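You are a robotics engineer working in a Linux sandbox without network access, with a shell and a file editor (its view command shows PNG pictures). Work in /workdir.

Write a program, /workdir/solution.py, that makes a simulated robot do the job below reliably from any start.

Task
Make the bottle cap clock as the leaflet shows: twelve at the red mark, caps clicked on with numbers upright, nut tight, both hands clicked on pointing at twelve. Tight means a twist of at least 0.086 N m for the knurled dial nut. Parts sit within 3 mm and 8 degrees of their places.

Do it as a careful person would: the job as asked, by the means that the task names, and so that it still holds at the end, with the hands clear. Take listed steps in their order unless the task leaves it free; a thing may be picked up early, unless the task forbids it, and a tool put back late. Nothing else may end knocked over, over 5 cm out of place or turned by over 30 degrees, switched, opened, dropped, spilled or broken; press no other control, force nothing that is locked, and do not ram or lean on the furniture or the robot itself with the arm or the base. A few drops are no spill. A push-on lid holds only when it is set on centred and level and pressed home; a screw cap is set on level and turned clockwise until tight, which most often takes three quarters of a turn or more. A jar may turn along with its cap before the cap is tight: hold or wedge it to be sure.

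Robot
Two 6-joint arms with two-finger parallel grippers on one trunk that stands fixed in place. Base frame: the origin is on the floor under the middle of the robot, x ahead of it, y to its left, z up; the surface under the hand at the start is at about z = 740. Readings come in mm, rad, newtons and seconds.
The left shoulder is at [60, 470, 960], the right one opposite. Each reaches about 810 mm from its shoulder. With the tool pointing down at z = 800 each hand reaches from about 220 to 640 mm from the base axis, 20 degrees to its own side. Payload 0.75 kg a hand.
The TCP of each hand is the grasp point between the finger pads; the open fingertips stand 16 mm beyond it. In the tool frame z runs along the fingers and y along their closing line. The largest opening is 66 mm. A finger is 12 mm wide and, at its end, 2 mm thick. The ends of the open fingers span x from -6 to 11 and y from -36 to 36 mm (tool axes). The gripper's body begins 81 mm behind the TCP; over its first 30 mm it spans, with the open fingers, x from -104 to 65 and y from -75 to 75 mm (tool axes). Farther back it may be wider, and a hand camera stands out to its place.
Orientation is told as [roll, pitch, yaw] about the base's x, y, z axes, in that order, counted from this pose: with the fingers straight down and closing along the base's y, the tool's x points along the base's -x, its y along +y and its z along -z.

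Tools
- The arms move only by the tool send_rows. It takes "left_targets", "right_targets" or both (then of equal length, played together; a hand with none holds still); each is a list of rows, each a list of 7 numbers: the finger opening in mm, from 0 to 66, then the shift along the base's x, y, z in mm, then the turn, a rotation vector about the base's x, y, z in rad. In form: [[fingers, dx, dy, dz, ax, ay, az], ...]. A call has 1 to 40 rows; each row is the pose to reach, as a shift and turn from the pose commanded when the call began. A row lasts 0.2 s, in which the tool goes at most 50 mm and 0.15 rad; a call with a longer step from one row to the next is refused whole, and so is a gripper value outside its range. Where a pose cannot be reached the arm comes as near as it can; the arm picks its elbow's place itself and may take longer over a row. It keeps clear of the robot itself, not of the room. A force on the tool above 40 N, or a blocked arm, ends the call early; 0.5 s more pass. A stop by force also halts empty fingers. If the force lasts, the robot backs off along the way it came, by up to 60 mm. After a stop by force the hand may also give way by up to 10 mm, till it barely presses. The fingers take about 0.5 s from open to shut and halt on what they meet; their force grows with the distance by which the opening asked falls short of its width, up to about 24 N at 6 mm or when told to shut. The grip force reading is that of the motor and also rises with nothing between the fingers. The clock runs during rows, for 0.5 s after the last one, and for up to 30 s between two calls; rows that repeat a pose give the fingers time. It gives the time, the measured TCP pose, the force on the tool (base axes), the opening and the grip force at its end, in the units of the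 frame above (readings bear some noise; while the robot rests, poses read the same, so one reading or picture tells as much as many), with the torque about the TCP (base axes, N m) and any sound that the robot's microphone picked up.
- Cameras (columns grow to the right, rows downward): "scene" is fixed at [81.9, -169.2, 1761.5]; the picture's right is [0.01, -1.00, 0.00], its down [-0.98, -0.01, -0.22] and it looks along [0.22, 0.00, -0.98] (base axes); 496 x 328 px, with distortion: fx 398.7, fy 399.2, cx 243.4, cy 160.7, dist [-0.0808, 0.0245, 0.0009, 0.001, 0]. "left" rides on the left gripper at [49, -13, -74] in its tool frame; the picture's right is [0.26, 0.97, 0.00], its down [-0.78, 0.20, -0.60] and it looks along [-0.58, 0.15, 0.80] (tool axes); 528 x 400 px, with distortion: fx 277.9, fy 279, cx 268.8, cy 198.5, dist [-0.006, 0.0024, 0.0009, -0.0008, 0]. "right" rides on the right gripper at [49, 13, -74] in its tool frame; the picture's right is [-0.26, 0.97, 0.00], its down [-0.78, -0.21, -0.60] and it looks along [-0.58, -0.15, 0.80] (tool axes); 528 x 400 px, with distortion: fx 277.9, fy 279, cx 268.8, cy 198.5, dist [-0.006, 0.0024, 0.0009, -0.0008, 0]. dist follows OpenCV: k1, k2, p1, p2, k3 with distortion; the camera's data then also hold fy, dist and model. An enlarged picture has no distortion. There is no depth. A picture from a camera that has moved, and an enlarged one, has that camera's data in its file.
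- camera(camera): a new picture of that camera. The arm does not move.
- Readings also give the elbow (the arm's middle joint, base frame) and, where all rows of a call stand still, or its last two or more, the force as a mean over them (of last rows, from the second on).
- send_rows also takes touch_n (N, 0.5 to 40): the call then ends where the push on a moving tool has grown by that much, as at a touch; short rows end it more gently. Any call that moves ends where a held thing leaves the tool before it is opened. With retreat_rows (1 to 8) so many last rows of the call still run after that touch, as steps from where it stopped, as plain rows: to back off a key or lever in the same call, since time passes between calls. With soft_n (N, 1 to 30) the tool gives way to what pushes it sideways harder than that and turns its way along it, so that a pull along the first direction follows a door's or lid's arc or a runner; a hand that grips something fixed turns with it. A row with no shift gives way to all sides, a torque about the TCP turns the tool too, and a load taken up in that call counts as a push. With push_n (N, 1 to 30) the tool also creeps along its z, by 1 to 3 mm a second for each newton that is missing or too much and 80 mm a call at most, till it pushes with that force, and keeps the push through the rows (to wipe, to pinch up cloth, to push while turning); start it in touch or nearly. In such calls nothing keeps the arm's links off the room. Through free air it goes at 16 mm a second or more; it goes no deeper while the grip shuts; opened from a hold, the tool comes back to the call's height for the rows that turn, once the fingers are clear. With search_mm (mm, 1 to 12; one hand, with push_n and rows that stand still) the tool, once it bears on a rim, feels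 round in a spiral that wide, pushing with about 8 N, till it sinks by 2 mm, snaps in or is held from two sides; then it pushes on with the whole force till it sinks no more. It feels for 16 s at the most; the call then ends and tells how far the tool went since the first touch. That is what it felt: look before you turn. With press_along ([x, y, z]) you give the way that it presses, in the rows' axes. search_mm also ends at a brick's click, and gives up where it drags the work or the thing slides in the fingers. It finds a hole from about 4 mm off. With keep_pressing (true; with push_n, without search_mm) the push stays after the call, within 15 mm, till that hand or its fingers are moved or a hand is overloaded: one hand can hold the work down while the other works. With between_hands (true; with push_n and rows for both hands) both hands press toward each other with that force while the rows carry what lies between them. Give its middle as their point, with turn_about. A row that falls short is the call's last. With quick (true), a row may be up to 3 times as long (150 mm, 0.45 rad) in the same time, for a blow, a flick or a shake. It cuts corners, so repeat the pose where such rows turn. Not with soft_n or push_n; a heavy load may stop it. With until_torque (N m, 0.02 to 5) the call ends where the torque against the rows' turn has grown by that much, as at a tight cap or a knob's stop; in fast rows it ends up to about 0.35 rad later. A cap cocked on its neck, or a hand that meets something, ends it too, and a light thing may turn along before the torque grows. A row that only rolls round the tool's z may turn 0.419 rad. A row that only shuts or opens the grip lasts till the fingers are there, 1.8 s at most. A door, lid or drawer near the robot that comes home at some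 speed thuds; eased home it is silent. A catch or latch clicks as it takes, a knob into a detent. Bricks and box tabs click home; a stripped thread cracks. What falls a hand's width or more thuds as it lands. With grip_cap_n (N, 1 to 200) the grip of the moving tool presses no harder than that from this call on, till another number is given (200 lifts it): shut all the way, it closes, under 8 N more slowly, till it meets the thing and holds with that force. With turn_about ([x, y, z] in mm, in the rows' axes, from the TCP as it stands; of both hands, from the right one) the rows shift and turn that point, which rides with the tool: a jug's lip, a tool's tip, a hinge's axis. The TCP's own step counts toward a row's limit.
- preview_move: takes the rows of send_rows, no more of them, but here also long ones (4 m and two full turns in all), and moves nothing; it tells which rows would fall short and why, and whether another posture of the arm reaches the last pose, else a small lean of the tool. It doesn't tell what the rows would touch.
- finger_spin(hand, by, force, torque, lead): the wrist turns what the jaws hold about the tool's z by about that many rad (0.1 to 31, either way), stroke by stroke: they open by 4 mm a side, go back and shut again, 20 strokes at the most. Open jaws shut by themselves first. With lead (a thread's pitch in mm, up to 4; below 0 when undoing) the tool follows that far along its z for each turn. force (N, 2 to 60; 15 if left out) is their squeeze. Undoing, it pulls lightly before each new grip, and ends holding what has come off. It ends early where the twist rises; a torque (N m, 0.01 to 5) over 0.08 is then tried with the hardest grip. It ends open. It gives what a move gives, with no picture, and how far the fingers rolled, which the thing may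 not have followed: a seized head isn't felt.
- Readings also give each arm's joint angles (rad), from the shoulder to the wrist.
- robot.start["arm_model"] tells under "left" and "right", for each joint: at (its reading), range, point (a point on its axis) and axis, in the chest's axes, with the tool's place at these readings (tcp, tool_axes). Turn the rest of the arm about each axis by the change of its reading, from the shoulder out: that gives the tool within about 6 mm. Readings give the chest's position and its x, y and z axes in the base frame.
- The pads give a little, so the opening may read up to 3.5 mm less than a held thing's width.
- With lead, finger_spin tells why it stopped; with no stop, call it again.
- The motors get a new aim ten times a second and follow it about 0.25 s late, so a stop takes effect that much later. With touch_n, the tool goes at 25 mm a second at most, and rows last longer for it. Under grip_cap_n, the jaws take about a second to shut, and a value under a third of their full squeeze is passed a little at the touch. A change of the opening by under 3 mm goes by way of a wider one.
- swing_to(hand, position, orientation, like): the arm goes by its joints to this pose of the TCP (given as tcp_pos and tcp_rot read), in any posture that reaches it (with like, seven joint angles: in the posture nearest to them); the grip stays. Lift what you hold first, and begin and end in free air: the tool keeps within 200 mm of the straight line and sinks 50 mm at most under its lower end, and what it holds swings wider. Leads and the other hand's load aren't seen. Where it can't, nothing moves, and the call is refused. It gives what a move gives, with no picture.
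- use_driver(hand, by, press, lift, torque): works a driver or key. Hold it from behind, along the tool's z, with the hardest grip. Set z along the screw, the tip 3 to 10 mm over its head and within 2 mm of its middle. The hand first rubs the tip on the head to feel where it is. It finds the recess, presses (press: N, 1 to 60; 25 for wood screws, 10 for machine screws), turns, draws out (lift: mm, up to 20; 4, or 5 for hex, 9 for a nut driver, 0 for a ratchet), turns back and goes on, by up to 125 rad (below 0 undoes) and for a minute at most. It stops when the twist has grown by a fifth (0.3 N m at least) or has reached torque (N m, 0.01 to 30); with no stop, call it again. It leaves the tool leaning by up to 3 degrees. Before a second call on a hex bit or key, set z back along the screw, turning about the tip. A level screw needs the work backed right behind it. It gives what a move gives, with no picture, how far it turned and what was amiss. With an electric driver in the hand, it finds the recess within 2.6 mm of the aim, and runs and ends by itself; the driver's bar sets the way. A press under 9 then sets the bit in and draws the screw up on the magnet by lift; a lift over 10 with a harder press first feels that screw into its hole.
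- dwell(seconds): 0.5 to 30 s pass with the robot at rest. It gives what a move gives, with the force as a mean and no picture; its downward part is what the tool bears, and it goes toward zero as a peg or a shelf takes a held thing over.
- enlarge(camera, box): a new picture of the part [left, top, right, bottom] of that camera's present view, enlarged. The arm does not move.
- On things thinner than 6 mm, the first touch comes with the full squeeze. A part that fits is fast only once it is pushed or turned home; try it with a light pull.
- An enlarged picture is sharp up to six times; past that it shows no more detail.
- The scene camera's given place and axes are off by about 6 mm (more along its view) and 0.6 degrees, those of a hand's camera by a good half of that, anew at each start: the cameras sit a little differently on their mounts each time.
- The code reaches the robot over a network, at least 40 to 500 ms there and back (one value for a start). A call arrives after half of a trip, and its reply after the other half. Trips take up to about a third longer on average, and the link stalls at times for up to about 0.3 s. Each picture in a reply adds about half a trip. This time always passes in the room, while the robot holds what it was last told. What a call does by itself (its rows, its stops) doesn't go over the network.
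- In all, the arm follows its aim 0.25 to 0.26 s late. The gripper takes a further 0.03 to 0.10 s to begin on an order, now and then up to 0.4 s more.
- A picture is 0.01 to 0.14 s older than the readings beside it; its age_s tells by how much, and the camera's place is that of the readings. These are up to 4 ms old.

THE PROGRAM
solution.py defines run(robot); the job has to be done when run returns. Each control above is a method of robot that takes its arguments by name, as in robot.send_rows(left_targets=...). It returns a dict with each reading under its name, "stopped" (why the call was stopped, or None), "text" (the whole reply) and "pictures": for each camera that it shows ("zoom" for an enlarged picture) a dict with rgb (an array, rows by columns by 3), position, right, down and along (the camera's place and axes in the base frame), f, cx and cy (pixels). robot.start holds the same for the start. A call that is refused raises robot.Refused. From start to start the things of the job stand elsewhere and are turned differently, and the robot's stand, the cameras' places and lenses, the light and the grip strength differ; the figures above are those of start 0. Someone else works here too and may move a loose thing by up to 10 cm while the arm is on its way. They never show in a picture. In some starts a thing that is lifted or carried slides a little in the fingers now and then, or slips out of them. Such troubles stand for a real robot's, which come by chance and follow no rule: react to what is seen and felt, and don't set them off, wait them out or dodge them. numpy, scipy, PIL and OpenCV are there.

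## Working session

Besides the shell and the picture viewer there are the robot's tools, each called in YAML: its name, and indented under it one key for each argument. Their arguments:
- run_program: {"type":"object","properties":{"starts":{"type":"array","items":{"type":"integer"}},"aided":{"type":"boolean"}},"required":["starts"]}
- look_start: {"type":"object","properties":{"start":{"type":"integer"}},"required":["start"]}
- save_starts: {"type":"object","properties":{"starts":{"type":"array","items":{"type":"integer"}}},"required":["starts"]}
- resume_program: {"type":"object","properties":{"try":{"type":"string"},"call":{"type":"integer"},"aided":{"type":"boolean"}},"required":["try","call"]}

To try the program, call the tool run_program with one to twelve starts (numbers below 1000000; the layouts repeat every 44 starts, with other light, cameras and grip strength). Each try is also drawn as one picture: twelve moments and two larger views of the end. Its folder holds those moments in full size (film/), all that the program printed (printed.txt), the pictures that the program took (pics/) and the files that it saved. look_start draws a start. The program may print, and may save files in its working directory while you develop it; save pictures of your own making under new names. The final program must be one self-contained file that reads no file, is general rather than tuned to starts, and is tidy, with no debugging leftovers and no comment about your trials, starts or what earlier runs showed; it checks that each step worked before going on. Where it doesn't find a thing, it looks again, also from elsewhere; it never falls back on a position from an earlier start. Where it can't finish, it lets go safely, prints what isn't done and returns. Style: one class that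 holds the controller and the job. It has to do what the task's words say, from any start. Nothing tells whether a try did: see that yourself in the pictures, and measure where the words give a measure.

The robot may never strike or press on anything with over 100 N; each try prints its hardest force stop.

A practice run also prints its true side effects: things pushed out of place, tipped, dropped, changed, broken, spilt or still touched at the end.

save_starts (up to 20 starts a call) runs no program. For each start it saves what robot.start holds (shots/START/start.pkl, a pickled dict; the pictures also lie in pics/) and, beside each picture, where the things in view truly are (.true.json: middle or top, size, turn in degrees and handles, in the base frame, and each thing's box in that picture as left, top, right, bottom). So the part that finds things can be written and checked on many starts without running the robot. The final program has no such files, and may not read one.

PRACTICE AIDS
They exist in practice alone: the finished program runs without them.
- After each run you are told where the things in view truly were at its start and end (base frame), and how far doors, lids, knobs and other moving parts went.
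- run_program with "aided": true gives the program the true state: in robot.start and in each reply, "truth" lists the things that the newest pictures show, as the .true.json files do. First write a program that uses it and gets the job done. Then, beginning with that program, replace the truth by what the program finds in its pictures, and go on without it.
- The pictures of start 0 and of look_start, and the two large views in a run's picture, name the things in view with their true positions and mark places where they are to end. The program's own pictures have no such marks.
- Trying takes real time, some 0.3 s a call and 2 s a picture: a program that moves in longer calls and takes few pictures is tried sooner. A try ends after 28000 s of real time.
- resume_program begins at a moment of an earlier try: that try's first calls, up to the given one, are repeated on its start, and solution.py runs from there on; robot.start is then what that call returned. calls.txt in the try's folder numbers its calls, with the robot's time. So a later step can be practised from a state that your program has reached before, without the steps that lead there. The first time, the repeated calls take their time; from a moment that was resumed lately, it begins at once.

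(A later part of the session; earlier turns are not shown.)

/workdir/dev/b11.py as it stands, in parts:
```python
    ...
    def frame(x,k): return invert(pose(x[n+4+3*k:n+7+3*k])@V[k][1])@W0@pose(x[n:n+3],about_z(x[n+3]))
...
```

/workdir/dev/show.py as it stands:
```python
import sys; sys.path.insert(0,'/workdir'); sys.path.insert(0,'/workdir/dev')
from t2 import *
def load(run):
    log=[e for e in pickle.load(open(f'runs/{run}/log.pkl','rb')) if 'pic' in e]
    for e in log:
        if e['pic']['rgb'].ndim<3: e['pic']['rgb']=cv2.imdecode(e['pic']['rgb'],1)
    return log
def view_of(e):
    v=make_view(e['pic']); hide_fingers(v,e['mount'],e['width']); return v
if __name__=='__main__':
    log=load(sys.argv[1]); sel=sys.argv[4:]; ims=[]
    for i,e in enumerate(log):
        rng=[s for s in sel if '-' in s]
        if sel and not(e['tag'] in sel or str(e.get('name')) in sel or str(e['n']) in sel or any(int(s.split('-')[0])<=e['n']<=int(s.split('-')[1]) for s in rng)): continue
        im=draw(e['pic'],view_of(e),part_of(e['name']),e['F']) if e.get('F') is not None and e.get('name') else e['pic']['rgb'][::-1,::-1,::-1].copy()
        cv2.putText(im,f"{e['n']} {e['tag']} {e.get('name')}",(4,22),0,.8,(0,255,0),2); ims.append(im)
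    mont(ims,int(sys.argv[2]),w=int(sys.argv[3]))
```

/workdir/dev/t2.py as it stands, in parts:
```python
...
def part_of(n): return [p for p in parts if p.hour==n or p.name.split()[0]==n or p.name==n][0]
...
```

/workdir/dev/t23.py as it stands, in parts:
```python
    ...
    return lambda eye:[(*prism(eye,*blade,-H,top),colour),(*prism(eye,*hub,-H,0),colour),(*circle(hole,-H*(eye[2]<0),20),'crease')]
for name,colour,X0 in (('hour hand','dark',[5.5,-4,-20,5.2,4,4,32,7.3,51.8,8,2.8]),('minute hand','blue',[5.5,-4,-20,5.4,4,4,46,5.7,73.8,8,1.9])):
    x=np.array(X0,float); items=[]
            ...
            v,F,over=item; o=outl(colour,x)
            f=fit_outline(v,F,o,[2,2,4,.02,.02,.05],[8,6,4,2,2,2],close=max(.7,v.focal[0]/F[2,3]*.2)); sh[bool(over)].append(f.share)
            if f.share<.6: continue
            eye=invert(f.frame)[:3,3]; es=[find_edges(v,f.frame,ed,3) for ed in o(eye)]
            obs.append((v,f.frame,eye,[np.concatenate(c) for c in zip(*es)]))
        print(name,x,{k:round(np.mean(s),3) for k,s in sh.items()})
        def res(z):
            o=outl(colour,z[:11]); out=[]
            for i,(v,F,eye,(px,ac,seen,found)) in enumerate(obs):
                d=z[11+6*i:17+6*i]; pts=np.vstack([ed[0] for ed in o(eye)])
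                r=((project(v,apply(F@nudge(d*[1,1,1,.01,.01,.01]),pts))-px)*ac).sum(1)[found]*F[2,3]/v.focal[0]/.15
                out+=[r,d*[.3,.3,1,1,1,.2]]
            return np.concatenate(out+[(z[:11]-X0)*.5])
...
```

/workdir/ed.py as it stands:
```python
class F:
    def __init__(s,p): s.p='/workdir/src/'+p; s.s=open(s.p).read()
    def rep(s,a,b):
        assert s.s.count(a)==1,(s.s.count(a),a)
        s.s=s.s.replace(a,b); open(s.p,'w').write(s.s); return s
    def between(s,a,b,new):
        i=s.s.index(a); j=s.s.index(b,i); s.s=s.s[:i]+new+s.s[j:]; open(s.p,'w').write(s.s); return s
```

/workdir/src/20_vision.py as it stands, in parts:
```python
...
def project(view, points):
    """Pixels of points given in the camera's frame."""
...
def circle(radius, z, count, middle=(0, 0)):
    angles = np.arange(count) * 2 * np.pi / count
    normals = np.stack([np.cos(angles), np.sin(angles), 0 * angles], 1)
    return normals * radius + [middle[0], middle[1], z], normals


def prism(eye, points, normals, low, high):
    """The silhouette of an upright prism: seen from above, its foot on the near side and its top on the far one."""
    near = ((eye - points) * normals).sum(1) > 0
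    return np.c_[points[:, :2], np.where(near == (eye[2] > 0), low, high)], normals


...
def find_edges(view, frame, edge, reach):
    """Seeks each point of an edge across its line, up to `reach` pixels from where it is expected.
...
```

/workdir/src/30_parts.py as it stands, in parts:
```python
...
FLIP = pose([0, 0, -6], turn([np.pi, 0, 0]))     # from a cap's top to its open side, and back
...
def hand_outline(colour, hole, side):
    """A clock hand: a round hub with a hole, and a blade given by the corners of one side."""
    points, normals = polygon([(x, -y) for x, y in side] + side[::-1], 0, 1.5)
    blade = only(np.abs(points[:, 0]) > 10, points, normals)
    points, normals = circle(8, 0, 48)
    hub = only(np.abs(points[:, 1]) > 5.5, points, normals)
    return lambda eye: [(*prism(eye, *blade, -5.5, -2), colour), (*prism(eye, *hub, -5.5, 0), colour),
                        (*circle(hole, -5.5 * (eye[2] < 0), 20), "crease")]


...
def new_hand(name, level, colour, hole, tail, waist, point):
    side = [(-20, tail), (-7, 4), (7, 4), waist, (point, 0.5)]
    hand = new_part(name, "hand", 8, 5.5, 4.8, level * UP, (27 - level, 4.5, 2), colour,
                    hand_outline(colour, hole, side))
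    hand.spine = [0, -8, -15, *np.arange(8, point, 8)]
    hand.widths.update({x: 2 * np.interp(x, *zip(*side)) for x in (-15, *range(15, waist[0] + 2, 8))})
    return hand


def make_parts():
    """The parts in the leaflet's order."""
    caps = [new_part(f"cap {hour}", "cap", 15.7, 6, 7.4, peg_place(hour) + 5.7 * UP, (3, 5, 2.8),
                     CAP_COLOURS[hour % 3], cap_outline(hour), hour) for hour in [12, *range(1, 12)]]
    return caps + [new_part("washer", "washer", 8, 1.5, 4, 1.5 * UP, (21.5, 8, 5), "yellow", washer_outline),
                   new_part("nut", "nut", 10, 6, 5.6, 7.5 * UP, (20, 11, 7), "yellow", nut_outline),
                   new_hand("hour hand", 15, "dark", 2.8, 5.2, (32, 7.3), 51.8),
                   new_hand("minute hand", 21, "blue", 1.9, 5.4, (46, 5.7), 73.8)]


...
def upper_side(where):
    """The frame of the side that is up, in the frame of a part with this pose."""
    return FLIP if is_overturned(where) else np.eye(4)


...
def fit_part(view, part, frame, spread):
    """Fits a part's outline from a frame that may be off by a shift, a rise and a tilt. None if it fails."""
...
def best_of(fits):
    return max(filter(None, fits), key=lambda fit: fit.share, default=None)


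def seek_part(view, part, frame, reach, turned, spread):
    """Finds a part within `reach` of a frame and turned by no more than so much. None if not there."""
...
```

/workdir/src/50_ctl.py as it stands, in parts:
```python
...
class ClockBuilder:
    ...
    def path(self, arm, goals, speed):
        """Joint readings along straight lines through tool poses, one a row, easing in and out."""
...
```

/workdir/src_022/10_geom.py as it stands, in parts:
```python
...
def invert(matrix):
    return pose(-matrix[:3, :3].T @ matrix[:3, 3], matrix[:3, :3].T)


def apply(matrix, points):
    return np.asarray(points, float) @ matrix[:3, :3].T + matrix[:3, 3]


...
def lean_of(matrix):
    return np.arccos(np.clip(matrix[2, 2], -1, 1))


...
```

```bash
cd /workdir; python3 - <<'E'
from ed import F
f=F('30_parts.py')
f.rep('''    return lambda eye: [(*prism(eye, *blade, -5.5, -2), colour), (*prism(eye, *hub, -5.5, 0), colour),
                        (*circle(hole, -5.5 * (eye[2] < 0), 20), "crease")]''','''    return lambda eye: [(*prism(eye, *blade, -5.2, -3.8), colour), (*prism(eye, *hub, -5.2, 0), colour),
                        (*circle(hole, -5.2 * (eye[2] < 0), 20), "crease")]''')
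f.rep('side = [(-20, tail), (-7, 4), (7, 4), waist, (point, 0.5)]','side = [(-20, tail), (-7, 4.1), (7, 4), waist, (point, 0.5)]')
f.rep('range(15, waist[0] + 2, 8)','range(15, int(waist[0]) + 2, 8)')
f.rep('new_hand("hour hand", 15, "dark", 2.8, 5.2, (32, 7.3), 51.8)','new_hand("hour hand", 15, "dark", 2.85, 5.5, (32.6, 7.4), 51.8)')
f.rep('new_hand("minute hand", 21, "blue", 1.9, 5.4, (46, 5.7), 73.8)','new_hand("minute hand", 21, "blue", 1.85, 5.6, (46.4, 5.7), 73.8)')
E
./mk.sh dev/dbg.py dev/full.py; cat > dev/t24.py <<'E'
import sys; sys.path.insert(0,'/workdir/dev')
from show import *
data=pickle.load(open('/tmp/hands.pkl','rb'))
def step(v,F):
    pts,n=circle(8,0,96); out=[]
    for s in (-1,1):
        k=(np.abs(pts[:,1])<3)&(pts[:,0]*s>0)
        px,ac,seen,found=find_edges(v,F,(pts[k],n[k],'crease'),3)
        d=np.abs(((project(v,apply(F,pts[k]))-px)*ac).sum(1))
        out.append((int((found&(d<v.focal[0]/F[2,3]*.5)).sum()),int(seen.sum())))
    return out
for run,e,lev,over in sorted(data,key=lambda d:(d[1]['name'],bool(d[3]))):
    p=part_of(e['name']); v=view_of(e); out=[]
    for way in (np.eye(4),FLIP):
        F=invert(e['C'])@lev@way
        out.append(best_of([fit_part(v,p,F,(2,2,.05)),seek_part(v,p,F,6,.1,(2,2,.05))]))
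    b=best_of(out)
    print(run[4:],e['n'],p.name[:4],'OVER' if over else 'up',*[(f'{o.share:.2f} l{lean_of(e["C"]@o.frame@upper_side(e["C"]@o.frame)):.2f}' if o else None) for o in out],b and step(v,b.frame@upper_side(e['C']@b.frame)),sep=' | ')
E
python3 dev/t24.py; rm -f trace.txt
```

```text
start133 | 514 | hour | up | 0.87 l0.04 | 0.74 l0.02 | [(11, 11), (3, 11)]
start133 | 517 | hour | up | 0.84 l0.04 | 0.75 l0.01 | [(11, 11), (11, 11)]
start133 | 608 | hour | up | 0.97 l0.05 | 0.85 l0.05 | [(10, 11), (7, 11)]
start133 | 612 | hour | up | 0.89 l0.06 | 0.87 l0.05 | [(11, 11), (1, 11)]
start55 | 495 | hour | up | 0.87 l0.02 | None | [(11, 11), (2, 11)]
start55 | 504 | hour | up | 0.89 l0.02 | 0.83 l0.06 | [(11, 11), (11, 11)]
start55 | 583 | hour | up | 0.95 l0.03 | 0.89 l0.05 | [(10, 11), (3, 11)]
start55 | 590 | hour | up | 0.96 l0.04 | 0.88 l0.05 | [(10, 11), (0, 11)]
start47 | 549 | hour | up | 0.84 l0.04 | 0.72 l0.01 | [(11, 11), (7, 11)]
start47 | 552 | hour | up | 0.84 l0.04 | 0.74 l0.01 | [(11, 11), (11, 11)]
start47 | 659 | hour | up | 0.93 l0.04 | 0.82 l0.04 | [(11, 11), (8, 11)]
start47 | 665 | hour | up | 0.91 l0.05 | 0.86 l0.05 | [(11, 11), (6, 11)]
start71 | 511 | hour | up | 0.89 l0.04 | 0.75 l0.05 | [(11, 11), (3, 11)]
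start71 | 516 | hour | up | 0.89 l0.04 | 0.86 l0.05 | [(11, 11), (11, 11)]
start71 | 618 | hour | up | 0.96 l0.03 | 0.90 l0.05 | [(11, 11), (8, 11)]
start71 | 627 | hour | up | 0.93 l0.04 | 0.86 l0.06 | [(11, 11), (4, 11)]
start61 | 463 | hour | up | 0.87 l0.03 | 0.67 l0.03 | [(11, 11), (4, 11)]
start61 | 468 | hour | up | 0.89 l0.03 | 0.86 l0.05 | [(11, 11), (11, 11)]
start61 | 612 | hour | up | 0.94 l0.04 | 0.81 l0.05 | [(11, 11), (5, 11)]
start61 | 615 | hour | up | 0.93 l0.04 | 0.88 l0.05 | [(10, 11), (2, 11)]
start133 | 560 | hour | OVER | 0.79 l0.07 | 0.95 l0.05 | [(0, 11), (0, 11)]
start133 | 567 | hour | OVER | 0.77 l0.06 | 0.94 l0.05 | [(0, 11), (0, 11)]
start133 | 570 | hour | OVER | 0.71 l0.01 | 0.94 l0.05 | [(0, 11), (0, 11)]
start55 | 539 | hour | OVER | 0.69 l0.02 | 0.90 l0.05 | [(0, 11), (0, 11)]
start55 | 546 | hour | OVER | 0.78 l0.04 | 0.91 l0.05 | [(0, 11), (0, 11)]
start55 | 549 | hour | OVER | 0.70 l0.02 | 0.92 l0.04 | [(0, 11), (0, 11)]
start47 | 596 | hour | OVER | 0.76 l0.01 | 0.91 l0.04 | [(1, 11), (0, 11)]
start47 | 603 | hour | OVER | 0.66 l0.04 | 0.88 l0.05 | [(0, 11), (1, 11)]
start47 | 611 | hour | OVER | None | 0.84 l0.04 | [(0, 11), (0, 11)]
start47 | 615 | hour | OVER | None | 0.90 l0.04 | [(0, 11), (0, 11)]
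start71 | 554 | hour | OVER | 0.75 l0.05 | 0.95 l0.05 | [(0, 11), (0, 11)]
start71 | 561 | hour | OVER | 0.77 l0.04 | 0.97 l0.05 | [(0, 11), (0, 11)]
start71 | 570 | hour | OVER | 0.66 l0.03 | 0.93 l0.05 | [(0, 11), (0, 11)]
start61 | 518 | hour | OVER | 0.67 l0.07 | 0.92 l0.04 | [(0, 11), (0, 11)]
start61 | 521 | hour | OVER | 0.73 l0.06 | 0.90 l0.04 | [(0, 11), (0, 11)]
start61 | 555 | hour | OVER | 0.78 l0.06 | 0.90 l0.04 | [(0, 11), (0, 11)]
start61 | 558 | hour | OVER | 0.75 l0.06 | 0.90 l0.04 | [(0, 11), (0, 11)]
start61 | 565 | hour | OVER | 0.75 l0.07 | 0.88 l0.04 | [(5, 11), (5, 11)]
start61 | 569 | hour | OVER | 0.80 l0.03 | 0.87 l0.03 | [(8, 11), (6, 11)]
start133 | 651 | minu | up | 0.95 l0.04 | 0.79 l0.02 | [(11, 11), (11, 11)]
start133 | 654 | minu | up | 0.94 l0.05 | 0.82 l0.04 | [(11, 11), (2, 11)]
start55 | 621 | minu | up | 0.97 l0.02 | 0.81 l0.03 | [(11, 11), (2, 11)]
start55 | 626 | minu | up | 0.96 l0.03 | 0.84 l0.04 | [(11, 11), (1, 11)]
start47 | 727 | minu | up | 0.96 l0.03 | 0.82 l0.02 | [(11, 11), (11, 11)]
start47 | 731 | minu | up | 0.93 l0.05 | 0.77 l0.06 | [(11, 11), (4, 11)]
start71 | 661 | minu | up | 0.96 l0.04 | 0.84 l0.03 | [(11, 11), (11, 11)]
start71 | 664 | minu | up | 0.94 l0.05 | 0.82 l0.03 | [(11, 11), (0, 11)]
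start71 | 679 | minu | up | 0.94 l0.04 | 0.85 l0.03 | [(11, 11), (11, 11)]
start71 | 690 | minu | up | 0.93 l0.05 | 0.88 l0.03 | [(11, 11), (11, 11)]
start61 | 643 | minu | up | 0.95 l0.03 | 0.81 l0.03 | [(11, 11), (9, 11)]
start61 | 647 | minu | up | 0.95 l0.04 | 0.88 l0.04 | [(11, 11), (0, 11)]
start61 | 745 | minu | up | 0.91 l0.04 | 0.81 l0.01 | [(11, 11), (11, 11)]
start61 | 754 | minu | up | 0.96 l0.05 | 0.89 l0.03 | [(11, 11), (11, 11)]
start133 | 703 | minu | OVER | None | 0.79 l0.05 | [(0, 11), (3, 11)]
start55 | 663 | minu | OVER | 0.71 l0.19 | 0.81 l0.05 | [(0, 11), (0, 11)]
start55 | 679 | minu | OVER | None | 0.70 l0.02 | [(0, 11), (0, 11)]
start47 | 774 | minu | OVER | None | 0.90 l0.05 | [(3, 11), (0, 11)]
start47 | 781 | minu | OVER | 0.72 l0.15 | 0.92 l0.03 | [(0, 0), (0, 11)]
start47 | 797 | minu | OVER | None | 0.78 l0.02 | [(0, 11), (0, 11)]
start61 | 693 | minu | OVER | 0.83 l0.06 | 0.94 l0.02 | [(0, 11), (4, 11)]
start61 | 701 | minu | OVER | 0.76 l0.10 | 0.82 l0.01 | [(0, 11), (1, 11)]
start61 | 705 | minu | OVER | 0.76 l0.12 | 0.84 l0.02 | [(5, 11), (2, 11)]
```

```bash
cd /workdir; python3 - <<'E'
s=open('dev/t23.py').read()
s=s.replace("[5.5,-4,-20,5.2,4,4,32,7.3,51.8,8,2.8]","[5.3,-3.9,-20,5.5,4.1,4,32.6,7.4,51.8,8,2.85]").replace("[5.5,-4,-20,5.4,4,4,46,5.7,73.8,8,1.9]","[5.3,-3.9,-20,5.6,4.1,4,46.4,5.7,73.8,8,1.85]")
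s=s.replace("[2,2,4,.02,.02,.05]","[2,2,4,.003,.04 if over else .003,.05]").replace("d*[.3,.3,1,1,1,.2]","d*[.3,.3,1,4,1 if OV[i] else 4,.2]").replace("obs=[];","OV=[];obs=[];").replace("            obs.append(","            OV.append(over); obs.append(")
s=s.replace("        print(name,x,","        print([round(lean_of(np.linalg.inv(it_[1])@o_[1]),3) for it_,o_ in zip(items,obs) if it_[2]][:6]); print(name,x,")
open('dev/t23.py','w').write(s)
E
timeout 560 python3 dev/t23.py; rm -f trace.txt
```

```text
[np.float64(0.042), np.float64(0.042), np.float64(0.039), np.float64(0.044), np.float64(0.046), np.float64(0.043)]
hour hand [  5.3   -3.9  -20.     5.5    4.1    4.    32.6    7.4   51.8    8.     2.85] {True: np.float64(0.914), False: np.float64(0.744)}
[np.float64(0.054), np.float64(0.055), np.float64(0.049), np.float64(0.055), np.float64(0.059), np.float64(0.053)]
hour hand [  4.68  -3.19 -19.8    5.43   4.03   3.97  32.65   7.32  52.1    7.96   2.84] {True: np.float64(0.904), False: np.float64(0.916)}
[np.float64(0.055), np.float64(0.056), np.float64(0.049), np.float64(0.056), np.float64(0.059), np.float64(0.053)]
hour hand [  4.4   -3.02 -19.86   5.44   4.02   3.98  32.66   7.34  52.17   7.97   2.85] {True: np.float64(0.897), False: np.float64(0.914)}
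[np.float64(0.055), np.float64(0.056), np.float64(0.05), np.float64(0.056), np.float64(0.06), np.float64(0.054)]
hour hand [  4.3   -2.99 -19.9    5.45   4.03   3.99  32.68   7.34  52.21   7.97   2.86] {True: np.float64(0.894), False: np.float64(0.91)}
[np.float64(0.03), np.float64(0.014), np.float64(0.028), np.float64(0.026), np.float64(0.028), np.float64(0.036)]
minute hand [  5.3   -3.9  -20.     5.6    4.1    4.    46.4    5.7   73.8    8.     1.85] {True: np.float64(0.846), False: np.float64(0.858)}
[np.float64(0.024), np.float64(0.016), np.float64(0.009), np.float64(0.025), np.float64(0.032), np.float64(0.02)]
minute hand [  4.63  -2.97 -19.88   5.43   4.06   3.9   46.26   5.64  73.78   7.99   1.85] {True: np.float64(0.85), False: np.float64(0.955)}
[np.float64(0.024), np.float64(0.018), np.float64(0.002), np.float64(0.021), np.float64(0.03), np.float64(0.022)]
minute hand [  3.99  -2.79 -20.06   5.47   4.06   3.93  46.18   5.68  73.89   8.01   1.85] {True: np.float64(0.862), False: np.float64(0.946)}
[np.float64(0.023), np.float64(0.017), np.float64(0.008), np.float64(0.019), np.float64(0.026), np.float64(0.022)]
minute hand [  3.7   -2.67 -20.14   5.48   4.06   3.94  46.14   5.69  73.89   8.02   1.86] {True: np.float64(0.864), False: np.float64(0.94)}
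```

```bash
cd /workdir; python3 - <<'E'
from ed import F
f=F('30_parts.py')
f.rep('''    return lambda eye: [(*prism(eye, *blade, -5.2, -3.8), colour), (*prism(eye, *hub, -5.2, 0), colour),
                        (*circle(hole, -5.2 * (eye[2] < 0), 20), "crease")]''','''    return lambda eye: [(*prism(eye, *blade, -4.4, -3), colour), (*prism(eye, *hub, -4.4, 0), colour),
                        (*circle(hole, -4.4 * (eye[2] < 0), 20), "crease")]''')
f.rep('2.85, 5.5, (32.6, 7.4), 51.8)','2.85, 5.45, (32.7, 7.35), 52.1)')
f.rep('1.85, 5.6, (46.4, 5.7), 73.8)','1.85, 5.45, (46.2, 5.7), 73.8)')
E
./mk.sh dev/dbg.py dev/full.py; python3 dev/t24.py | awk -F'|' '{print $3,$4,$5,$6,$7}' | paste - - | cut -c1-150; rm -f trace.txt
```

```text
 hour   up   0.88 l0.01   None   [(11, 11), (3, 11)]	 hour   up   0.87 l0.02   0.77 l0.00   [(11, 11), (11, 11)]
 hour   up   0.96 l0.02   0.83 l0.06   [(10, 11), (7, 11)]	 hour   up   0.90 l0.03   0.86 l0.05   [(11, 11), (0, 11)]
 hour   up   0.89 l0.00   0.71 l0.07   [(11, 11), (1, 11)]	 hour   up   0.91 l0.01   0.81 l0.06   [(11, 11), (11, 11)]
 hour   up   0.95 l0.00   0.86 l0.05   [(9, 11), (3, 11)]	 hour   up   0.95 l0.02   0.88 l0.05   [(10, 11), (0, 11)]
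 hour   up   0.87 l0.01   None   [(11, 11), (7, 11)]	 hour   up   0.87 l0.02   0.76 l0.01   [(11, 11), (11, 11)]
 hour   up   0.92 l0.01   0.81 l0.05   [(11, 11), (9, 11)]	 hour   up   0.90 l0.02   0.83 l0.05   [(11, 11), (6, 11)]
 hour   up   0.94 l0.02   0.75 l0.05   [(11, 11), (3, 11)]	 hour   up   0.92 l0.02   0.78 l0.03   [(11, 11), (11, 11)]
 hour   up   0.95 l0.01   0.88 l0.06   [(11, 11), (9, 11)]	 hour   up   0.93 l0.01   0.86 l0.06   [(11, 11), (4, 11)]
 hour   up   0.92 l0.00   0.70 l0.03   [(11, 11), (4, 11)]	 hour   up   0.93 l0.01   0.72 l0.00   [(11, 11), (11, 11)]
 hour   up   0.94 l0.01   0.81 l0.06   [(11, 11), (5, 11)]	 hour   up   0.93 l0.01   0.87 l0.06   [(11, 11), (2, 11)]
 hour   OVER   0.81 l0.05   0.93 l0.05   [(0, 11), (0, 11)]	 hour   OVER   0.80 l0.04   0.91 l0.05   [(0, 11), (0, 11)]
 hour   OVER   0.67 l0.02   0.91 l0.05   [(0, 11), (0, 11)]	 hour   OVER   0.74 l0.02   0.90 l0.05   [(0, 11), (0, 11)]
 hour   OVER   0.75 l0.04   0.87 l0.05   [(0, 11), (0, 11)]	 hour   OVER   0.74 l0.02   0.89 l0.05   [(0, 11), (0, 11)]
 hour   OVER   0.78 l0.03   0.90 l0.05   [(1, 11), (0, 11)]	 hour   OVER   0.70 l0.03   0.83 l0.05   [(0, 11), (1, 11)]
 hour   OVER   None   0.84 l0.04   [(0, 11), (0, 11)]	 hour   OVER   None   0.90 l0.04   [(0, 11), (0, 11)]
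 hour   OVER   0.81 l0.02   0.92 l0.05   [(0, 11), (0, 11)]	 hour   OVER   0.78 l0.03   0.87 l0.05   [(0, 11), (0, 11)]
 hour   OVER   0.74 l0.04   0.93 l0.05   [(0, 11), (0, 11)]	 hour   OVER   0.71 l0.04   0.91 l0.04   [(0, 11), (2, 11)]
 hour   OVER   0.76 l0.03   0.87 l0.05   [(0, 11), (0, 11)]	 hour   OVER   0.81 l0.03   0.89 l0.05   [(0, 11), (0, 11)]
 hour   OVER   0.81 l0.03   0.90 l0.05   [(0, 11), (1, 11)]	 hour   OVER   0.77 l0.06   0.87 l0.04   [(4, 11), (4, 11)]
 hour   OVER   0.68 l0.06   0.87 l0.04   [(7, 11), (8, 11)]	 minu   up   0.96 l0.02   0.79 l0.02   [(11, 11), (11, 11)]
 minu   up   0.93 l0.03   0.75 l0.06   [(11, 11), (1, 11)]	 minu   up   0.97 l0.01   0.82 l0.04   [(11, 11), (2, 11)]
 minu   up   0.95 l0.02   0.79 l0.06   [(11, 11), (1, 11)]	 minu   up   0.96 l0.01   0.82 l0.02   [(11, 11), (11, 11)]
 minu   up   0.94 l0.02   0.79 l0.06   [(11, 11), (4, 11)]	 minu   up   0.95 l0.02   0.87 l0.03   [(11, 11), (11, 11)]
 minu   up   0.94 l0.02   0.80 l0.05   [(11, 11), (0, 11)]	 minu   up   0.95 l0.03   0.84 l0.03   [(11, 11), (11, 11)]
 minu   up   0.95 l0.03   0.80 l0.05   [(11, 11), (11, 11)]	 minu   up   0.96 l0.01   0.84 l0.04   [(11, 11), (9, 11)]
 minu   up   0.94 l0.02   0.79 l0.06   [(11, 11), (0, 11)]	 minu   up   0.94 l0.03   0.81 l0.02   [(11, 11), (11, 11)]
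 minu   up   0.94 l0.03   0.81 l0.04   [(11, 11), (11, 11)]	 minu   OVER   None   0.82 l0.03   [(0, 11), (2, 11)]
 minu   OVER   0.74 l0.16   0.74 l0.03   [(0, 11), (0, 11)]	 minu   OVER   None   0.70 l0.01   [(0, 11), (0, 11)]
 minu   OVER   0.75 l0.18   0.87 l0.04   [(3, 11), (0, 11)]	 minu   OVER   0.78 l0.12   0.89 l0.02   [(0, 0), (0, 11)]
 minu   OVER   None   0.78 l0.02   [(0, 11), (1, 11)]	 minu   OVER   0.85 l0.05   0.94 l0.03   [(0, 11), (4, 11)]
 minu   OVER   0.78 l0.08   0.84 l0.02   [(0, 11), (1, 11)]	 minu   OVER   0.74 l0.10   0.88 l0.02   [(3, 11), (4, 11)]
```

```bash
cd /workdir; grep -h unsettled runs/021_start*/trace.txt runs/023_start*/trace.txt | sed 's/.*unsettled//' | tr -d '[]' | awk '{a=sqrt($1*$1+$2*$2); z=$3; printf "%.1f/%.1f ", a, z} END{print ""}' | fold -w 200; for s in 192 182 44; do echo "== $s"; grep -n "END\|SETBACK\|hand over\|turn over\|truth\|plan \|CHAOS\|found\|dragged" runs/023_start$s/trace.txt | sed -n '/CHAOS/,$p' | cut -c1-150 | awk '{k=$0; sub(/^[^ ]* [^ ]* /,"",k); if(k!=p) print; p=k}' | head -40; done
```

```text
0.6/0.3 2.1/-0.1 1.0/3.8 2.3/0.5 0.7/-1.2 3.0/-1.8 1.3/0.1 0.3/-1.7 1.5/1.6 0.1/-1.3 1.1/0.3 0.6/0.3 1.0/1.0 0.8/-0.0 1.1/-0.9 1.7/-2.5 0.6/0.7 0.7/-2.2 0.5/-2.8 0.6/0.9 1.6/1.3 0.5/0.6 1.1/1.0 0.5/-0
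.4 1.1/1.1 0.4/0.3 0.4/1.9 1.0/-2.0 0.2/-0.6 0.7/0.1 0.4/-0.8 0.9/-1.1 1.4/0.7 0.2/1.4 1.0/-0.5 0.6/-0.4 1.1/-0.1 0.6/1.1 1.8/-1.2 0.6/-1.1 0.7/-1.1 0.7/-0.2 0.5/0.4 2.5/1.2 0.2/0.5 1.1/-0.4 0.2/-0.0 
0.3/2.3 0.5/-0.7 0.3/-0.2 1.8/-3.8 0.3/1.2 2.1/2.0 2.0/1.9 2.4/2.1 1.7/1.9 1.1/-0.2 0.5/-1.3 0.5/0.2 0.1/0.4 1.0/-0.2 1.2/1.1 1.6/1.7 2.3/2.5 0.7/0.4 1.2/-0.1 3.4/5.4 0.8/-0.9 0.5/0.9 1.0/0.1 0.6/0.4 
0.7/-0.9 0.6/0.5 1.2/0.2 1.3/1.1 
== 192
39:236s #119 CHAOS washer 9 15
40:243s #122 SETBACK the washer is no longer between the fingers
41:262s #130 found washer [366.99  78.04 776.39] 0.13
43:262s #130   truth [{'name': 'brass washer', 'centre': [369.0, 81.0, 779.0], 'size': [16.0, 16.0, 2.0], 'yaw': 33.0, 'tilt': 23, 'foot_top_z': [775.
45:262s #130 SETBACK no arm can carry the washer to its place
70:334s #167 END washer FAILED no arm can carry the washer to its place
71:338s #169   truth [([369.0, 81.0, 779.0], 33.0, 23)]
74:340s #171 plan nut left 0.15 -60.0
79:371s #189 CHAOS nut 7 12
80:377s #192 SETBACK the nut is no longer between the fingers
81:389s #201 found nut [388.14  84.18 782.92] 0.0
83:389s #201   truth [{'name': 'knurled dial nut', 'centre': [391.0, 88.0, 778.0], 'size': [20.0, 19.0, 6.0], 'yaw': 88.0, 'tilt': 0, 'foot_top_z': [7
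84:389s #201 plan nut left 0.15 30.0
90:421s #218 CHAOS nut 0 17
91:424s #220 SETBACK the nut is no longer between the fingers
92:442s #228 found nut [390.05  82.51 774.25] 0.0
94:442s #228   truth [{'name': 'knurled dial nut', 'centre': [391.0, 87.0, 778.0], 'size': [20.0, 19.0, 6.0], 'yaw': 88.0, 'tilt': 0, 'foot_top_z': [7
96:442s #228 SETBACK no arm can carry the nut to its place
119:506s #262 END nut FAILED no arm can carry the nut to its place
120:510s #264   truth [([391.0, 87.0, 778.0], 88.0, 0)]
123:512s #266 plan hour hand right 0.0 0.21
128:536s #281 CHAOS hour hand 1 14
129:541s #284 SETBACK the hour hand is no longer between the fingers
130:550s #292 found hour hand [ 314.5  -286.33  760.  ] 0.0
132:550s #292   truth [{'name': 'hour hand', 'centre': [334.0, -280.0, 752.0], 'size': [16.0, 72.0, 6.0], 'yaw': -82.0, 'tilt': 0, 'foot_top_z': [749.
133:550s #292 plan hour hand right 0.0 -17.99
141:575s #302 CHAOS hour hand 11 13
142:581s #305 SETBACK the hour hand is no longer between the fingers
143:590s #317 found hour hand [365.87 -53.53 782.43] 0.0
145:590s #317   truth [{'name': 'hour hand', 'centre': [384.0, -52.0, 778.0], 'size': [16.0, 72.0, 6.0], 'yaw': -99.0, 'tilt': 0, 'foot_top_z': [775.0
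146:590s #317 plan hour hand right 0.0 -163.47
164:671s #354 END hour hand done
165:671s #355   truth [([391.0, -25.0, 787.0], -90.0, 0)]
168:671s #355 plan minute hand right 0.0 0.26
173:702s #371 CHAOS minute hand 7 12
174:708s #374 SETBACK the minute hand is no longer between the fingers
175:716s #380 found minute hand [ 393.19 -150.4   761.78] 0.32
177:716s #380   truth [{'name': 'minute hand', 'centre': [416.0, -133.0, 778.0], 'size': [16.0, 94.0, 6.0], 'yaw': -76.0, 'tilt': 0, 'foot_top_z': [77
179:734s #388   dragged 2.7 [-13.61  31.12   0.09]
181:740s #392 plan minute hand right 0.15 18.08
== 182
42:239s #130 CHAOS washer 3 19
43:243s #133 SETBACK the washer is no longer between the fingers
44:259s #141 found washer [442.24 206.04 750.83] 0.0
46:259s #141   truth [{'name': 'brass washer', 'centre': [445.0, 207.0, 750.0], 'size': [16.0, 16.0, 2.0], 'yaw': 81.0, 'tilt': 0, 'foot_top_z': [749.
47:259s #141 plan washer left 0.5 -105.0
53:275s #151 SETBACK the fingers did not close well on the washer
54:287s #156 plan washer left 0.5 -105.0
55:298s #159 SETBACK the washer is not where it was
56:319s #169 found washer [449.69 182.1  750.84] 0.0
58:319s #169   truth [{'name': 'brass washer', 'centre': [452.0, 183.0, 750.0], 'size': [16.0, 16.0, 2.0], 'yaw': 84.0, 'tilt': 0, 'foot_top_z': [749.
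59:319s #169 plan washer left 0.6 -60.0
65:332s #177 SETBACK the fingers did not close well on the washer
66:344s #183 plan washer left 0.4 -60.0
72:376s #205 SETBACK the fingers did not close well on the washer
73:386s #210 plan washer left 0.4 -15.0
79:405s #221 CHAOS washer 4 14
80:409s #224 SETBACK the washer is no longer between the fingers
81:427s #233 found washer [438.75 133.08 750.84] 0.0
83:427s #233   truth [{'name': 'brass washer', 'centre': [442.0, 135.0, 750.0], 'size': [16.0, 16.0, 2.0], 'yaw': 87.0, 'tilt': 0, 'foot_top_z': [749.
84:427s #233 plan washer left 0.5 -105.0
90:450s #250 SETBACK the fingers did not close well on the washer
91:462s #255 plan washer left 0.5 -120.0
97:489s #271 SETBACK the fingers did not close well on the washer
98:502s #276 plan washer left 0.5 -120.0
104:523s #287 SETBACK the fingers did not close well on the washer
105:537s #293 plan washer left 0.5 -120.0
106:549s #296 SETBACK the washer is not where it was
138:661s #373   truth [{'name': 'brass washer', 'centre': [378.0, 23.0, 750.0], 'size': [16.0, 16.0, 2.0], 'yaw': 123.0, 'tilt': 0, 'foot_top_z': [749
140:674s #379   dragged 2.9 [ -6.59 -30.    -0.38]
142:683s #383 SETBACK the washer is nowhere to be seen
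143:694s #390 found washer [374.96  23.97 754.  ] 0.0
145:694s #390   truth [{'name': 'brass washer', 'centre': [378.0, 23.0, 750.0], 'size': [16.0, 16.0, 2.0], 'yaw': 123.0, 'tilt': 0, 'foot_top_z': [749
146:694s #390 plan washer right 0.0 120.0
147:705s #393 SETBACK the washer is not where it was
148:722s #402 found washer [373.69  22.41 754.78] 0.0
150:722s #402   truth [{'name': 'brass washer', 'centre': [378.0, 23.0, 750.0], 'size': [16.0, 16.0, 2.0], 'yaw': 123.0, 'tilt': 0, 'foot_top_z': [749
151:722s #402 plan washer right 0.0 120.0
152:734s #405 SETBACK the washer is not where it was
153:751s #414 found washer [374.14  22.66 754.99] 0.0
155:751s #414   truth [{'name': 'brass washer', 'centre': [378.0, 23.0, 750.0], 'size': [16.0, 16.0, 2.0], 'yaw': 123.0, 'tilt': 0, 'foot_top_z': [749
== 44
35:256s #117 CHAOS washer 3 20
36:261s #120 SETBACK the washer is no longer between the fingers
37:280s #128 found washer [351.   151.48 757.41] 0.0
39:280s #128   truth [{'name': 'brass washer', 'centre': [354.0, 154.0, 750.0], 'size': [16.0, 16.0, 2.0], 'yaw': 86.0, 'tilt': 0, 'foot_top_z': [749.
40:280s #128 plan washer left 0.5 -120.0
48:338s #162 CHAOS washer 6 22
49:344s #165 SETBACK the washer is no longer between the fingers
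50:368s #175 found washer [330.82 115.94 759.27] 0.11
52:368s #175   truth [{'name': 'brass washer', 'centre': [334.0, 118.0, 750.0], 'size': [16.0, 16.0, 2.0], 'yaw': -152.0, 'tilt': 0, 'foot_top_z': [74
53:368s #175 plan washer left 0.5 30.4
59:404s #195 SETBACK the fingers did not close well on the washer
60:419s #201 plan washer left 0.5 29.98
61:431s #204 SETBACK the washer is not where it was
63:461s #217 found washer [447.19 161.17 756.05] 0.0
65:461s #217   truth [{'name': 'brass washer', 'centre': [450.0, 163.0, 750.0], 'size': [16.0, 16.0, 2.0], 'yaw': -160.0, 'tilt': 0, 'foot_top_z': [74
66:461s #217 plan washer left 0.5 0.0
86:572s #287 END washer done
87:572s #288   truth [([369.0, -99.0, 776.0], 143.0, 0)]
90:572s #288 plan nut left 0.5 30.0
94:599s #302 SETBACK the fingers did not close well on the nut
96:612s #307 plan nut left 0.5 30.0
97:623s #310 SETBACK the nut is not where it was
129:761s #391   truth [{'name': 'knurled dial nut', 'centre': [421.0, 183.0, 759.0], 'size': [20.0, 19.0, 6.0], 'yaw': 30.0, 'tilt': 90, 'foot_top_z':
131:788s #405   dragged 2.6 [-15.73 -36.71  -0.08]
133:794s #409 SETBACK the nut is nowhere to be seen
165:949s #490   truth [{'name': 'knurled dial nut', 'centre': [421.0, 183.0, 759.0], 'size': [20.0, 19.0, 6.0], 'yaw': 30.0, 'tilt': 90, 'foot_top_z':
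167:974s #503   dragged 2.6 [-28.56 -33.89  -0.08]
169:980s #507 SETBACK the nut is nowhere to be seen
200:1113s #579   truth [{'name': 'knurled dial nut', 'centre': [421.0, 182.0, 759.0], 'size': [20.0, 19.0, 6.0], 'yaw': 30.0, 'tilt': 90, 'foot_top_z'
202:1113s #579 SETBACK the nut is nowhere to be seen
234:1251s #654   truth [{'name': 'knurled dial nut', 'centre': [421.0, 182.0, 759.0], 'size': [20.0, 19.0, 6.0], 'yaw': 30.0, 'tilt': 90, 'foot_top_z'
236:1251s #654 SETBACK the nut is nowhere to be seen
260:1373s #716 found nut [ 446.67 -369.12  770.04] 0.0
262:1373s #716   truth [{'name': 'knurled dial nut', 'centre': [421.0, 182.0, 759.0], 'size': [20.0, 19.0, 6.0], 'yaw': 30.0, 'tilt': 90, 'foot_top_z'
263:1373s #716 plan nut right 0.0 30.0
264:1378s #718 SETBACK the nut is not where it was
268:1411s #732 found nut [ 444.72 -370.5   767.44] 0.4
270:1411s #732   truth [{'name': 'knurled dial nut', 'centre': [421.0, 182.0, 759.0], 'size': [20.0, 19.0, 6.0], 'yaw': 30.0, 'tilt': 90, 'foot_top_z'
271:1411s #732 plan nut right 0.15 -28.99
272:1420s #734 SETBACK the nut is not where it was
```

```bash
cd /workdir; sed -n 88,98p runs/023_start44/trace.txt | cut -c1-160; sed -n 47,55p runs/023_start182/trace.txt | cut -c1-160; sed -n 59,106p runs/023_start182/trace.txt | grep -v truth | cut -c1-160; cat src/40_fingers.py; python3 dev/show.py 023_start44 3 660 289-310
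```

```text
572s #288 ===== nut
572s #288 bring [368.51 -99.55] [368.51 -94.55] 8.47 0.5 False
572s #288 plan nut left 0.5 30.0
582s #291   seen 22 [-1.33  0.25  1.66] 0.0
598s #301   at grip [ 0.16 -0.19 -0.58]
599s #302   width 6.0
599s #302 SETBACK the fingers did not close well on the nut
612s #307 dial moved [ 3.67 -4.28  0.05] 0.79 [(68, 68), (20, 20), (71, 71), (34, 34), (17, 17), (128, 128)]
612s #307 plan nut left 0.5 30.0
623s #310 SETBACK the nut is not where it was
646s #318 survey left [419.33 179.9  777.52] ['nut']
259s #141 plan washer left 0.5 -105.0
266s #143   seen 22 [ 0.02  1.81 -0.51] 0.01
270s #147   seen 0 [-0.31  0.87 -0.02] 0.01
272s #149   at grip [ 0.06 -0.2   0.76]
274s #150   touch [-0.36  0.3  -1.16]
275s #151   width 0.0
275s #151 SETBACK the fingers did not close well on the washer
287s #156 plan washer left 0.5 -105.0
298s #159 SETBACK the washer is not where it was
319s #169 plan washer left 0.6 -60.0
325s #171   seen 22 [-1.11 -0.02 -0.25] 0.0
329s #175   seen 0 [-0.6   0.56  0.04] 0.0
329s #175   at grip [-0.13 -0.26  0.84]
331s #176   touch [ 2.01 -1.16  0.43]
332s #177   width 0.0
332s #177 SETBACK the fingers did not close well on the washer
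344s #183 plan washer left 0.4 -60.0
354s #186   seen 22 [-11.43  -5.08   0.04] 0.0
361s #193   seen 0 [-0.28  0.52  0.27] 0.0
373s #203   at grip [-0.6  -0.1   1.62]
374s #204   touch [ 1.43 -2.37  2.64]
376s #205   width 0.0
376s #205 SETBACK the fingers did not close well on the washer
386s #210 plan washer left 0.4 -15.0
394s #213   seen 22 [ 0.42 -1.29  0.18] 0.01
398s #216   seen 0 [-0.3   0.16  0.2 ] 0.01
400s #218   at grip [-0.01 -0.24  0.77]
402s #219   touch [ 0.11  0.03 -0.95]
403s #220   width 13.7
405s #221 CHAOS washer 4 14
409s #224 SETBACK the washer is no longer between the fingers
427s #233 found washer [438.75 133.08 750.84] 0.0
427s #233 survey left [444.58  62.05 775.34] []
427s #233 plan washer left 0.5 -105.0
433s #235   seen 22 [-0.23  2.46  0.28] 0.01
437s #239   seen 0 [0.2  0.61 0.38] 0.0
448s #248   at grip [ 0.06 -0.17  0.71]
449s #249   touch [-0.16 -0.6  -0.24]
450s #250   width 0.0
450s #250 SETBACK the fingers did not close well on the washer
462s #255 plan washer left 0.5 -120.0
474s #258   seen 22 [1.53 1.16 0.06] 0.0
478s #262   seen 0 [-0.42  0.74  0.24] 0.01
486s #269   at grip [0.34 0.09 0.55]
488s #270   touch [ 0.18 -0.79  0.94]
489s #271   width 0.0
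489s #271 SETBACK the fingers did not close well on the washer
502s #276 plan washer left 0.5 -120.0
514s #279   seen 22 [ 0.2  -0.53  0.33] 0.01
517s #282   seen 0 [-0.21  0.53  0.19] 0.0
520s #285   at grip [-0.33  0.3   1.57]
522s #286   touch [ 0.97 -1.33 -0.65]
523s #287   width 0.0
523s #287 SETBACK the fingers did not close well on the washer
537s #293 plan washer left 0.5 -120.0
549s #296 SETBACK the washer is not where it was
# ------------------------------------------------------------- the fingers

TIP_Z = 13.05                    # the fingertips' end, in the tool's frame
TIP_NEAR, TIP_FAR = 8.9, -1.0    # its corners toward the camera and away from it
TOUCH_Z = 14.5                   # where their pads end
TIP = np.array([(TIP_NEAR + TIP_FAR) / 2, 0, TIP_Z])


def finger_edge(opening):
    """The fingertips' silhouette as the hand's own camera sees it, in the tool's frame."""
    points, normals, tangents = [], [], []
    for side in (-1, 1):
        y = side * (opening / 2 - 0.17)
        near, far = np.array([TIP_NEAR, y, TIP_Z]), np.array([TIP_FAR, y, TIP_Z])
        back = near + [0, side * 1.43, 0]
        for start, run, normal in ((near, far - near, [0, -side, 0]),
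                                   (far, np.array([-5.2, side * 1.46, -14]), [0, -side, 0]),
                                   (back, np.array([1.6, side * 10.4, -14]), [1, 0, 1])):
            for share in np.linspace(0.1, 0.9, 10):
                points.append(start + run * share)
                normals.append(normal)
                tangents.append(run / size(run))
    return np.array(points), np.array(normals, float), "dark", np.array(tangents)


def hide_fingers(view, mount, opening):
    """Marks the part of a hand camera's picture that its own gripper covers."""
    for side in (-1, 1):
        corners = [(x, side * (opening / 2 + y), TIP_Z - back)
                   for back, xs, ys in ((-0.7, (-1.8, 9.7), (-0.8, 2.2)), (55, (-20, 17), (2, 43)),
                                        (80, (-60, -20), (4, 100)))
                   for x in xs for y in ys]
        hide(view, apply(invert(mount), corners))


def gripper_points(opening, mount):
    """Points all over the fingers, and round the camera and the gripper's body, in the tool's frame."""
    fingers = [(x, side * (opening / 2 + y), TOUCH_Z - back)
               for side in (-1, 1) for back in (0, 4, 8, 13, 19, 27, 36, 48)
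               for x in np.linspace(TIP_FAR - 0.37 * back, TIP_NEAR + 0.12 * back, 4)
               for y in np.linspace(0, 2 + 0.74 * back, 3)]
    across = np.linspace(-25, 25, 9)
    camera = apply(mount, [(x, y, z) for x in across for y in across if 25 in (abs(x), abs(y)) for z in (3, -25)])
    body = [(x, y, -81) for x in (-104, 65) for y in np.linspace(-75, 75, 21)]
    return np.vstack([fingers, camera, body])


def grip_for(depth, heading, lean):
    """The tool's pose in a part's frame, with the fingertips' lowest corner so deep under its top."""
    touch = np.array([TIP[0] + 3.5 * np.clip(lean / 0.3, -1, 1), 0, TOUCH_Z])
    return tool_pose(-UP * (depth - 1.5 * abs(np.sin(lean))), heading, lean, touch)


def drawn_back(where, grip, distance):
    """The tool's pose for a grip on a part with a pose, drawn back along the part's axis."""
    return where @ raised(grip, -distance * np.sign(grip[2, 2]))
```

View /workdir/v/a.png

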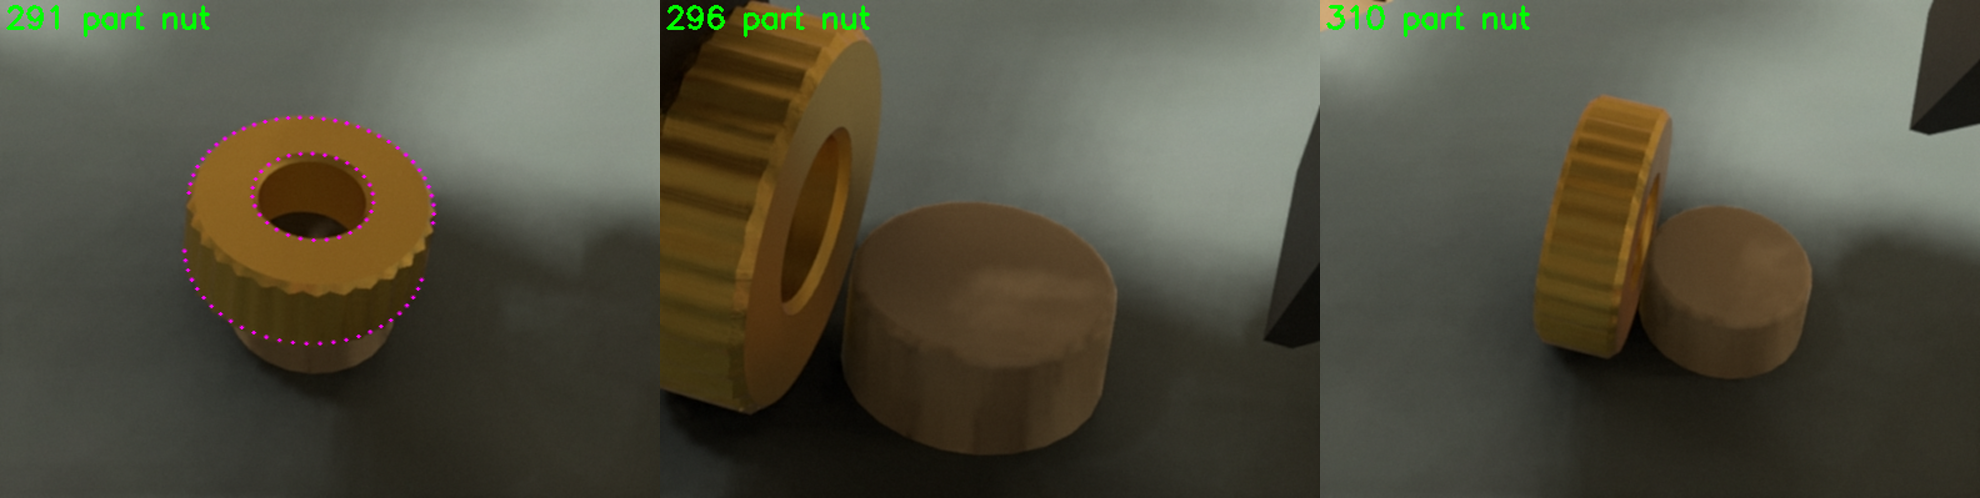

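```bash
cd /workdir; cat > /tmp/r.py <<'E'
import pickle,sys,numpy as np
np.set_printoptions(precision=2,suppress=True,linewidth=200)
R=pickle.load(open(f'runs/{sys.argv[1]}/replies.pkl','rb')); a=sys.argv[2]
for i in range(int(sys.argv[3]),int(sys.argv[4])+1):
    n,kw,r=R[i-1]
    rows=kw.get(a+'_targets')
    print(i,n,len(rows) if rows else '',np.array(rows[-1]) if rows else '',r.get(a+'_tcp_pos'),r.get(a+'_gripper_width'),r.get(a+'_contact_force'),np.array(r.get(a+'_joint angles',[0]*7))[[0,1,3,4,5,6]])
E
python3 /tmp/r.py 023_start44 left 289 302
```

```text
289 send_rows 4 [24.   -1.01  1.11 11.73  0.   -0.    0.  ] [368.7, -105.0, 827.4] 23.7 [1.3, -3.6, -0.2] [ 1.09  0.99  0.78 -0.07  0.98  0.16]
290 send_rows 24 [ 41.5   59.26 269.85 -33.84  -0.14  -0.1    1.51] [423.5, 166.6, 798.9] 41.6 [-1.1, 1.5, -1.2] [ 0.9   0.6   1.72 -0.73  0.83  1.98]
291 enlarge   None None None [0 0 0 0 0 0]
292 send_rows 4 [ 29.5   -1.8    1.   -12.4    0.01   0.    -0.  ] [421.3, 168.6, 787.0] 29.6 [0.2, 1.3, -0.6] [ 0.9   0.62  1.73 -0.74  0.81  2.  ]
293 send_rows 3 [29.5  -0.12  0.4  -0.66 -0.    0.    0.  ] [421.2, 168.7, 785.7] 29.6 [-1.1, 0.6, 0.2] [ 0.9   0.62  1.73 -0.75  0.81  2.  ]
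294 send_rows 5 [ 29.5    0.06  -0.44 -10.57   0.     0.    -0.  ] [422.4, 167.3, 776.6] 29.9 [-1.5, 1.0, 0.5] [ 0.91  0.65  1.72 -0.75  0.8   2.01]
295 send_rows 3 [29.5  -0.48  0.7  -0.64  0.    0.    0.  ] [421.3, 169.1, 774.8] 29.6 [0.0, 0.9, -0.7] [ 0.9   0.65  1.73 -0.75  0.79  2.01]
296 enlarge   None None None [0 0 0 0 0 0]
297 send_rows 3 [29.5   0.2   0.21  0.02 -0.    0.    0.  ] [421.9, 168.2, 775.0] 29.6 [0.3, -1.4, -0.6] [ 0.9   0.65  1.72 -0.76  0.79  2.02]
298 send_rows 3 [29.5  -0.4   0.35  0.01  0.    0.   -0.  ] [421.4, 169.2, 775.2] 29.6 [-0.8, 1.1, -0.6] [ 0.9   0.65  1.72 -0.75  0.79  2.02]
299 send_rows 3 [29.5  -0.1   0.02  0.13  0.    0.   -0.  ] [420.3, 168.6, 774.6] 29.6 [0.3, -0.3, -0.6] [ 0.9   0.65  1.72 -0.74  0.79  2.  ]
300 send_rows 3 [29.5   0.16  0.1   0.23  0.    0.   -0.  ] [422.0, 167.9, 776.4] 29.6 [0.0, 0.7, -0.5] [ 0.9   0.65  1.72 -0.75  0.8   2.  ]
301 send_rows 3 [29.5  -0.05 -0.01 -0.42  0.    0.   -0.  ] [420.9, 169.1, 774.1] 29.6 [-0.3, 0.3, -1.5] [ 0.9   0.65  1.72 -0.75  0.8   2.  ]
302 send_rows 3 [ 0.    0.15 -0.18 -0.28 -0.   -0.    0.  ] [422.2, 173.3, 774.5] 6.0 [-2.1, 2.5, 0.2] [ 0.9   0.65  1.72 -0.75  0.81  2.  ]
```

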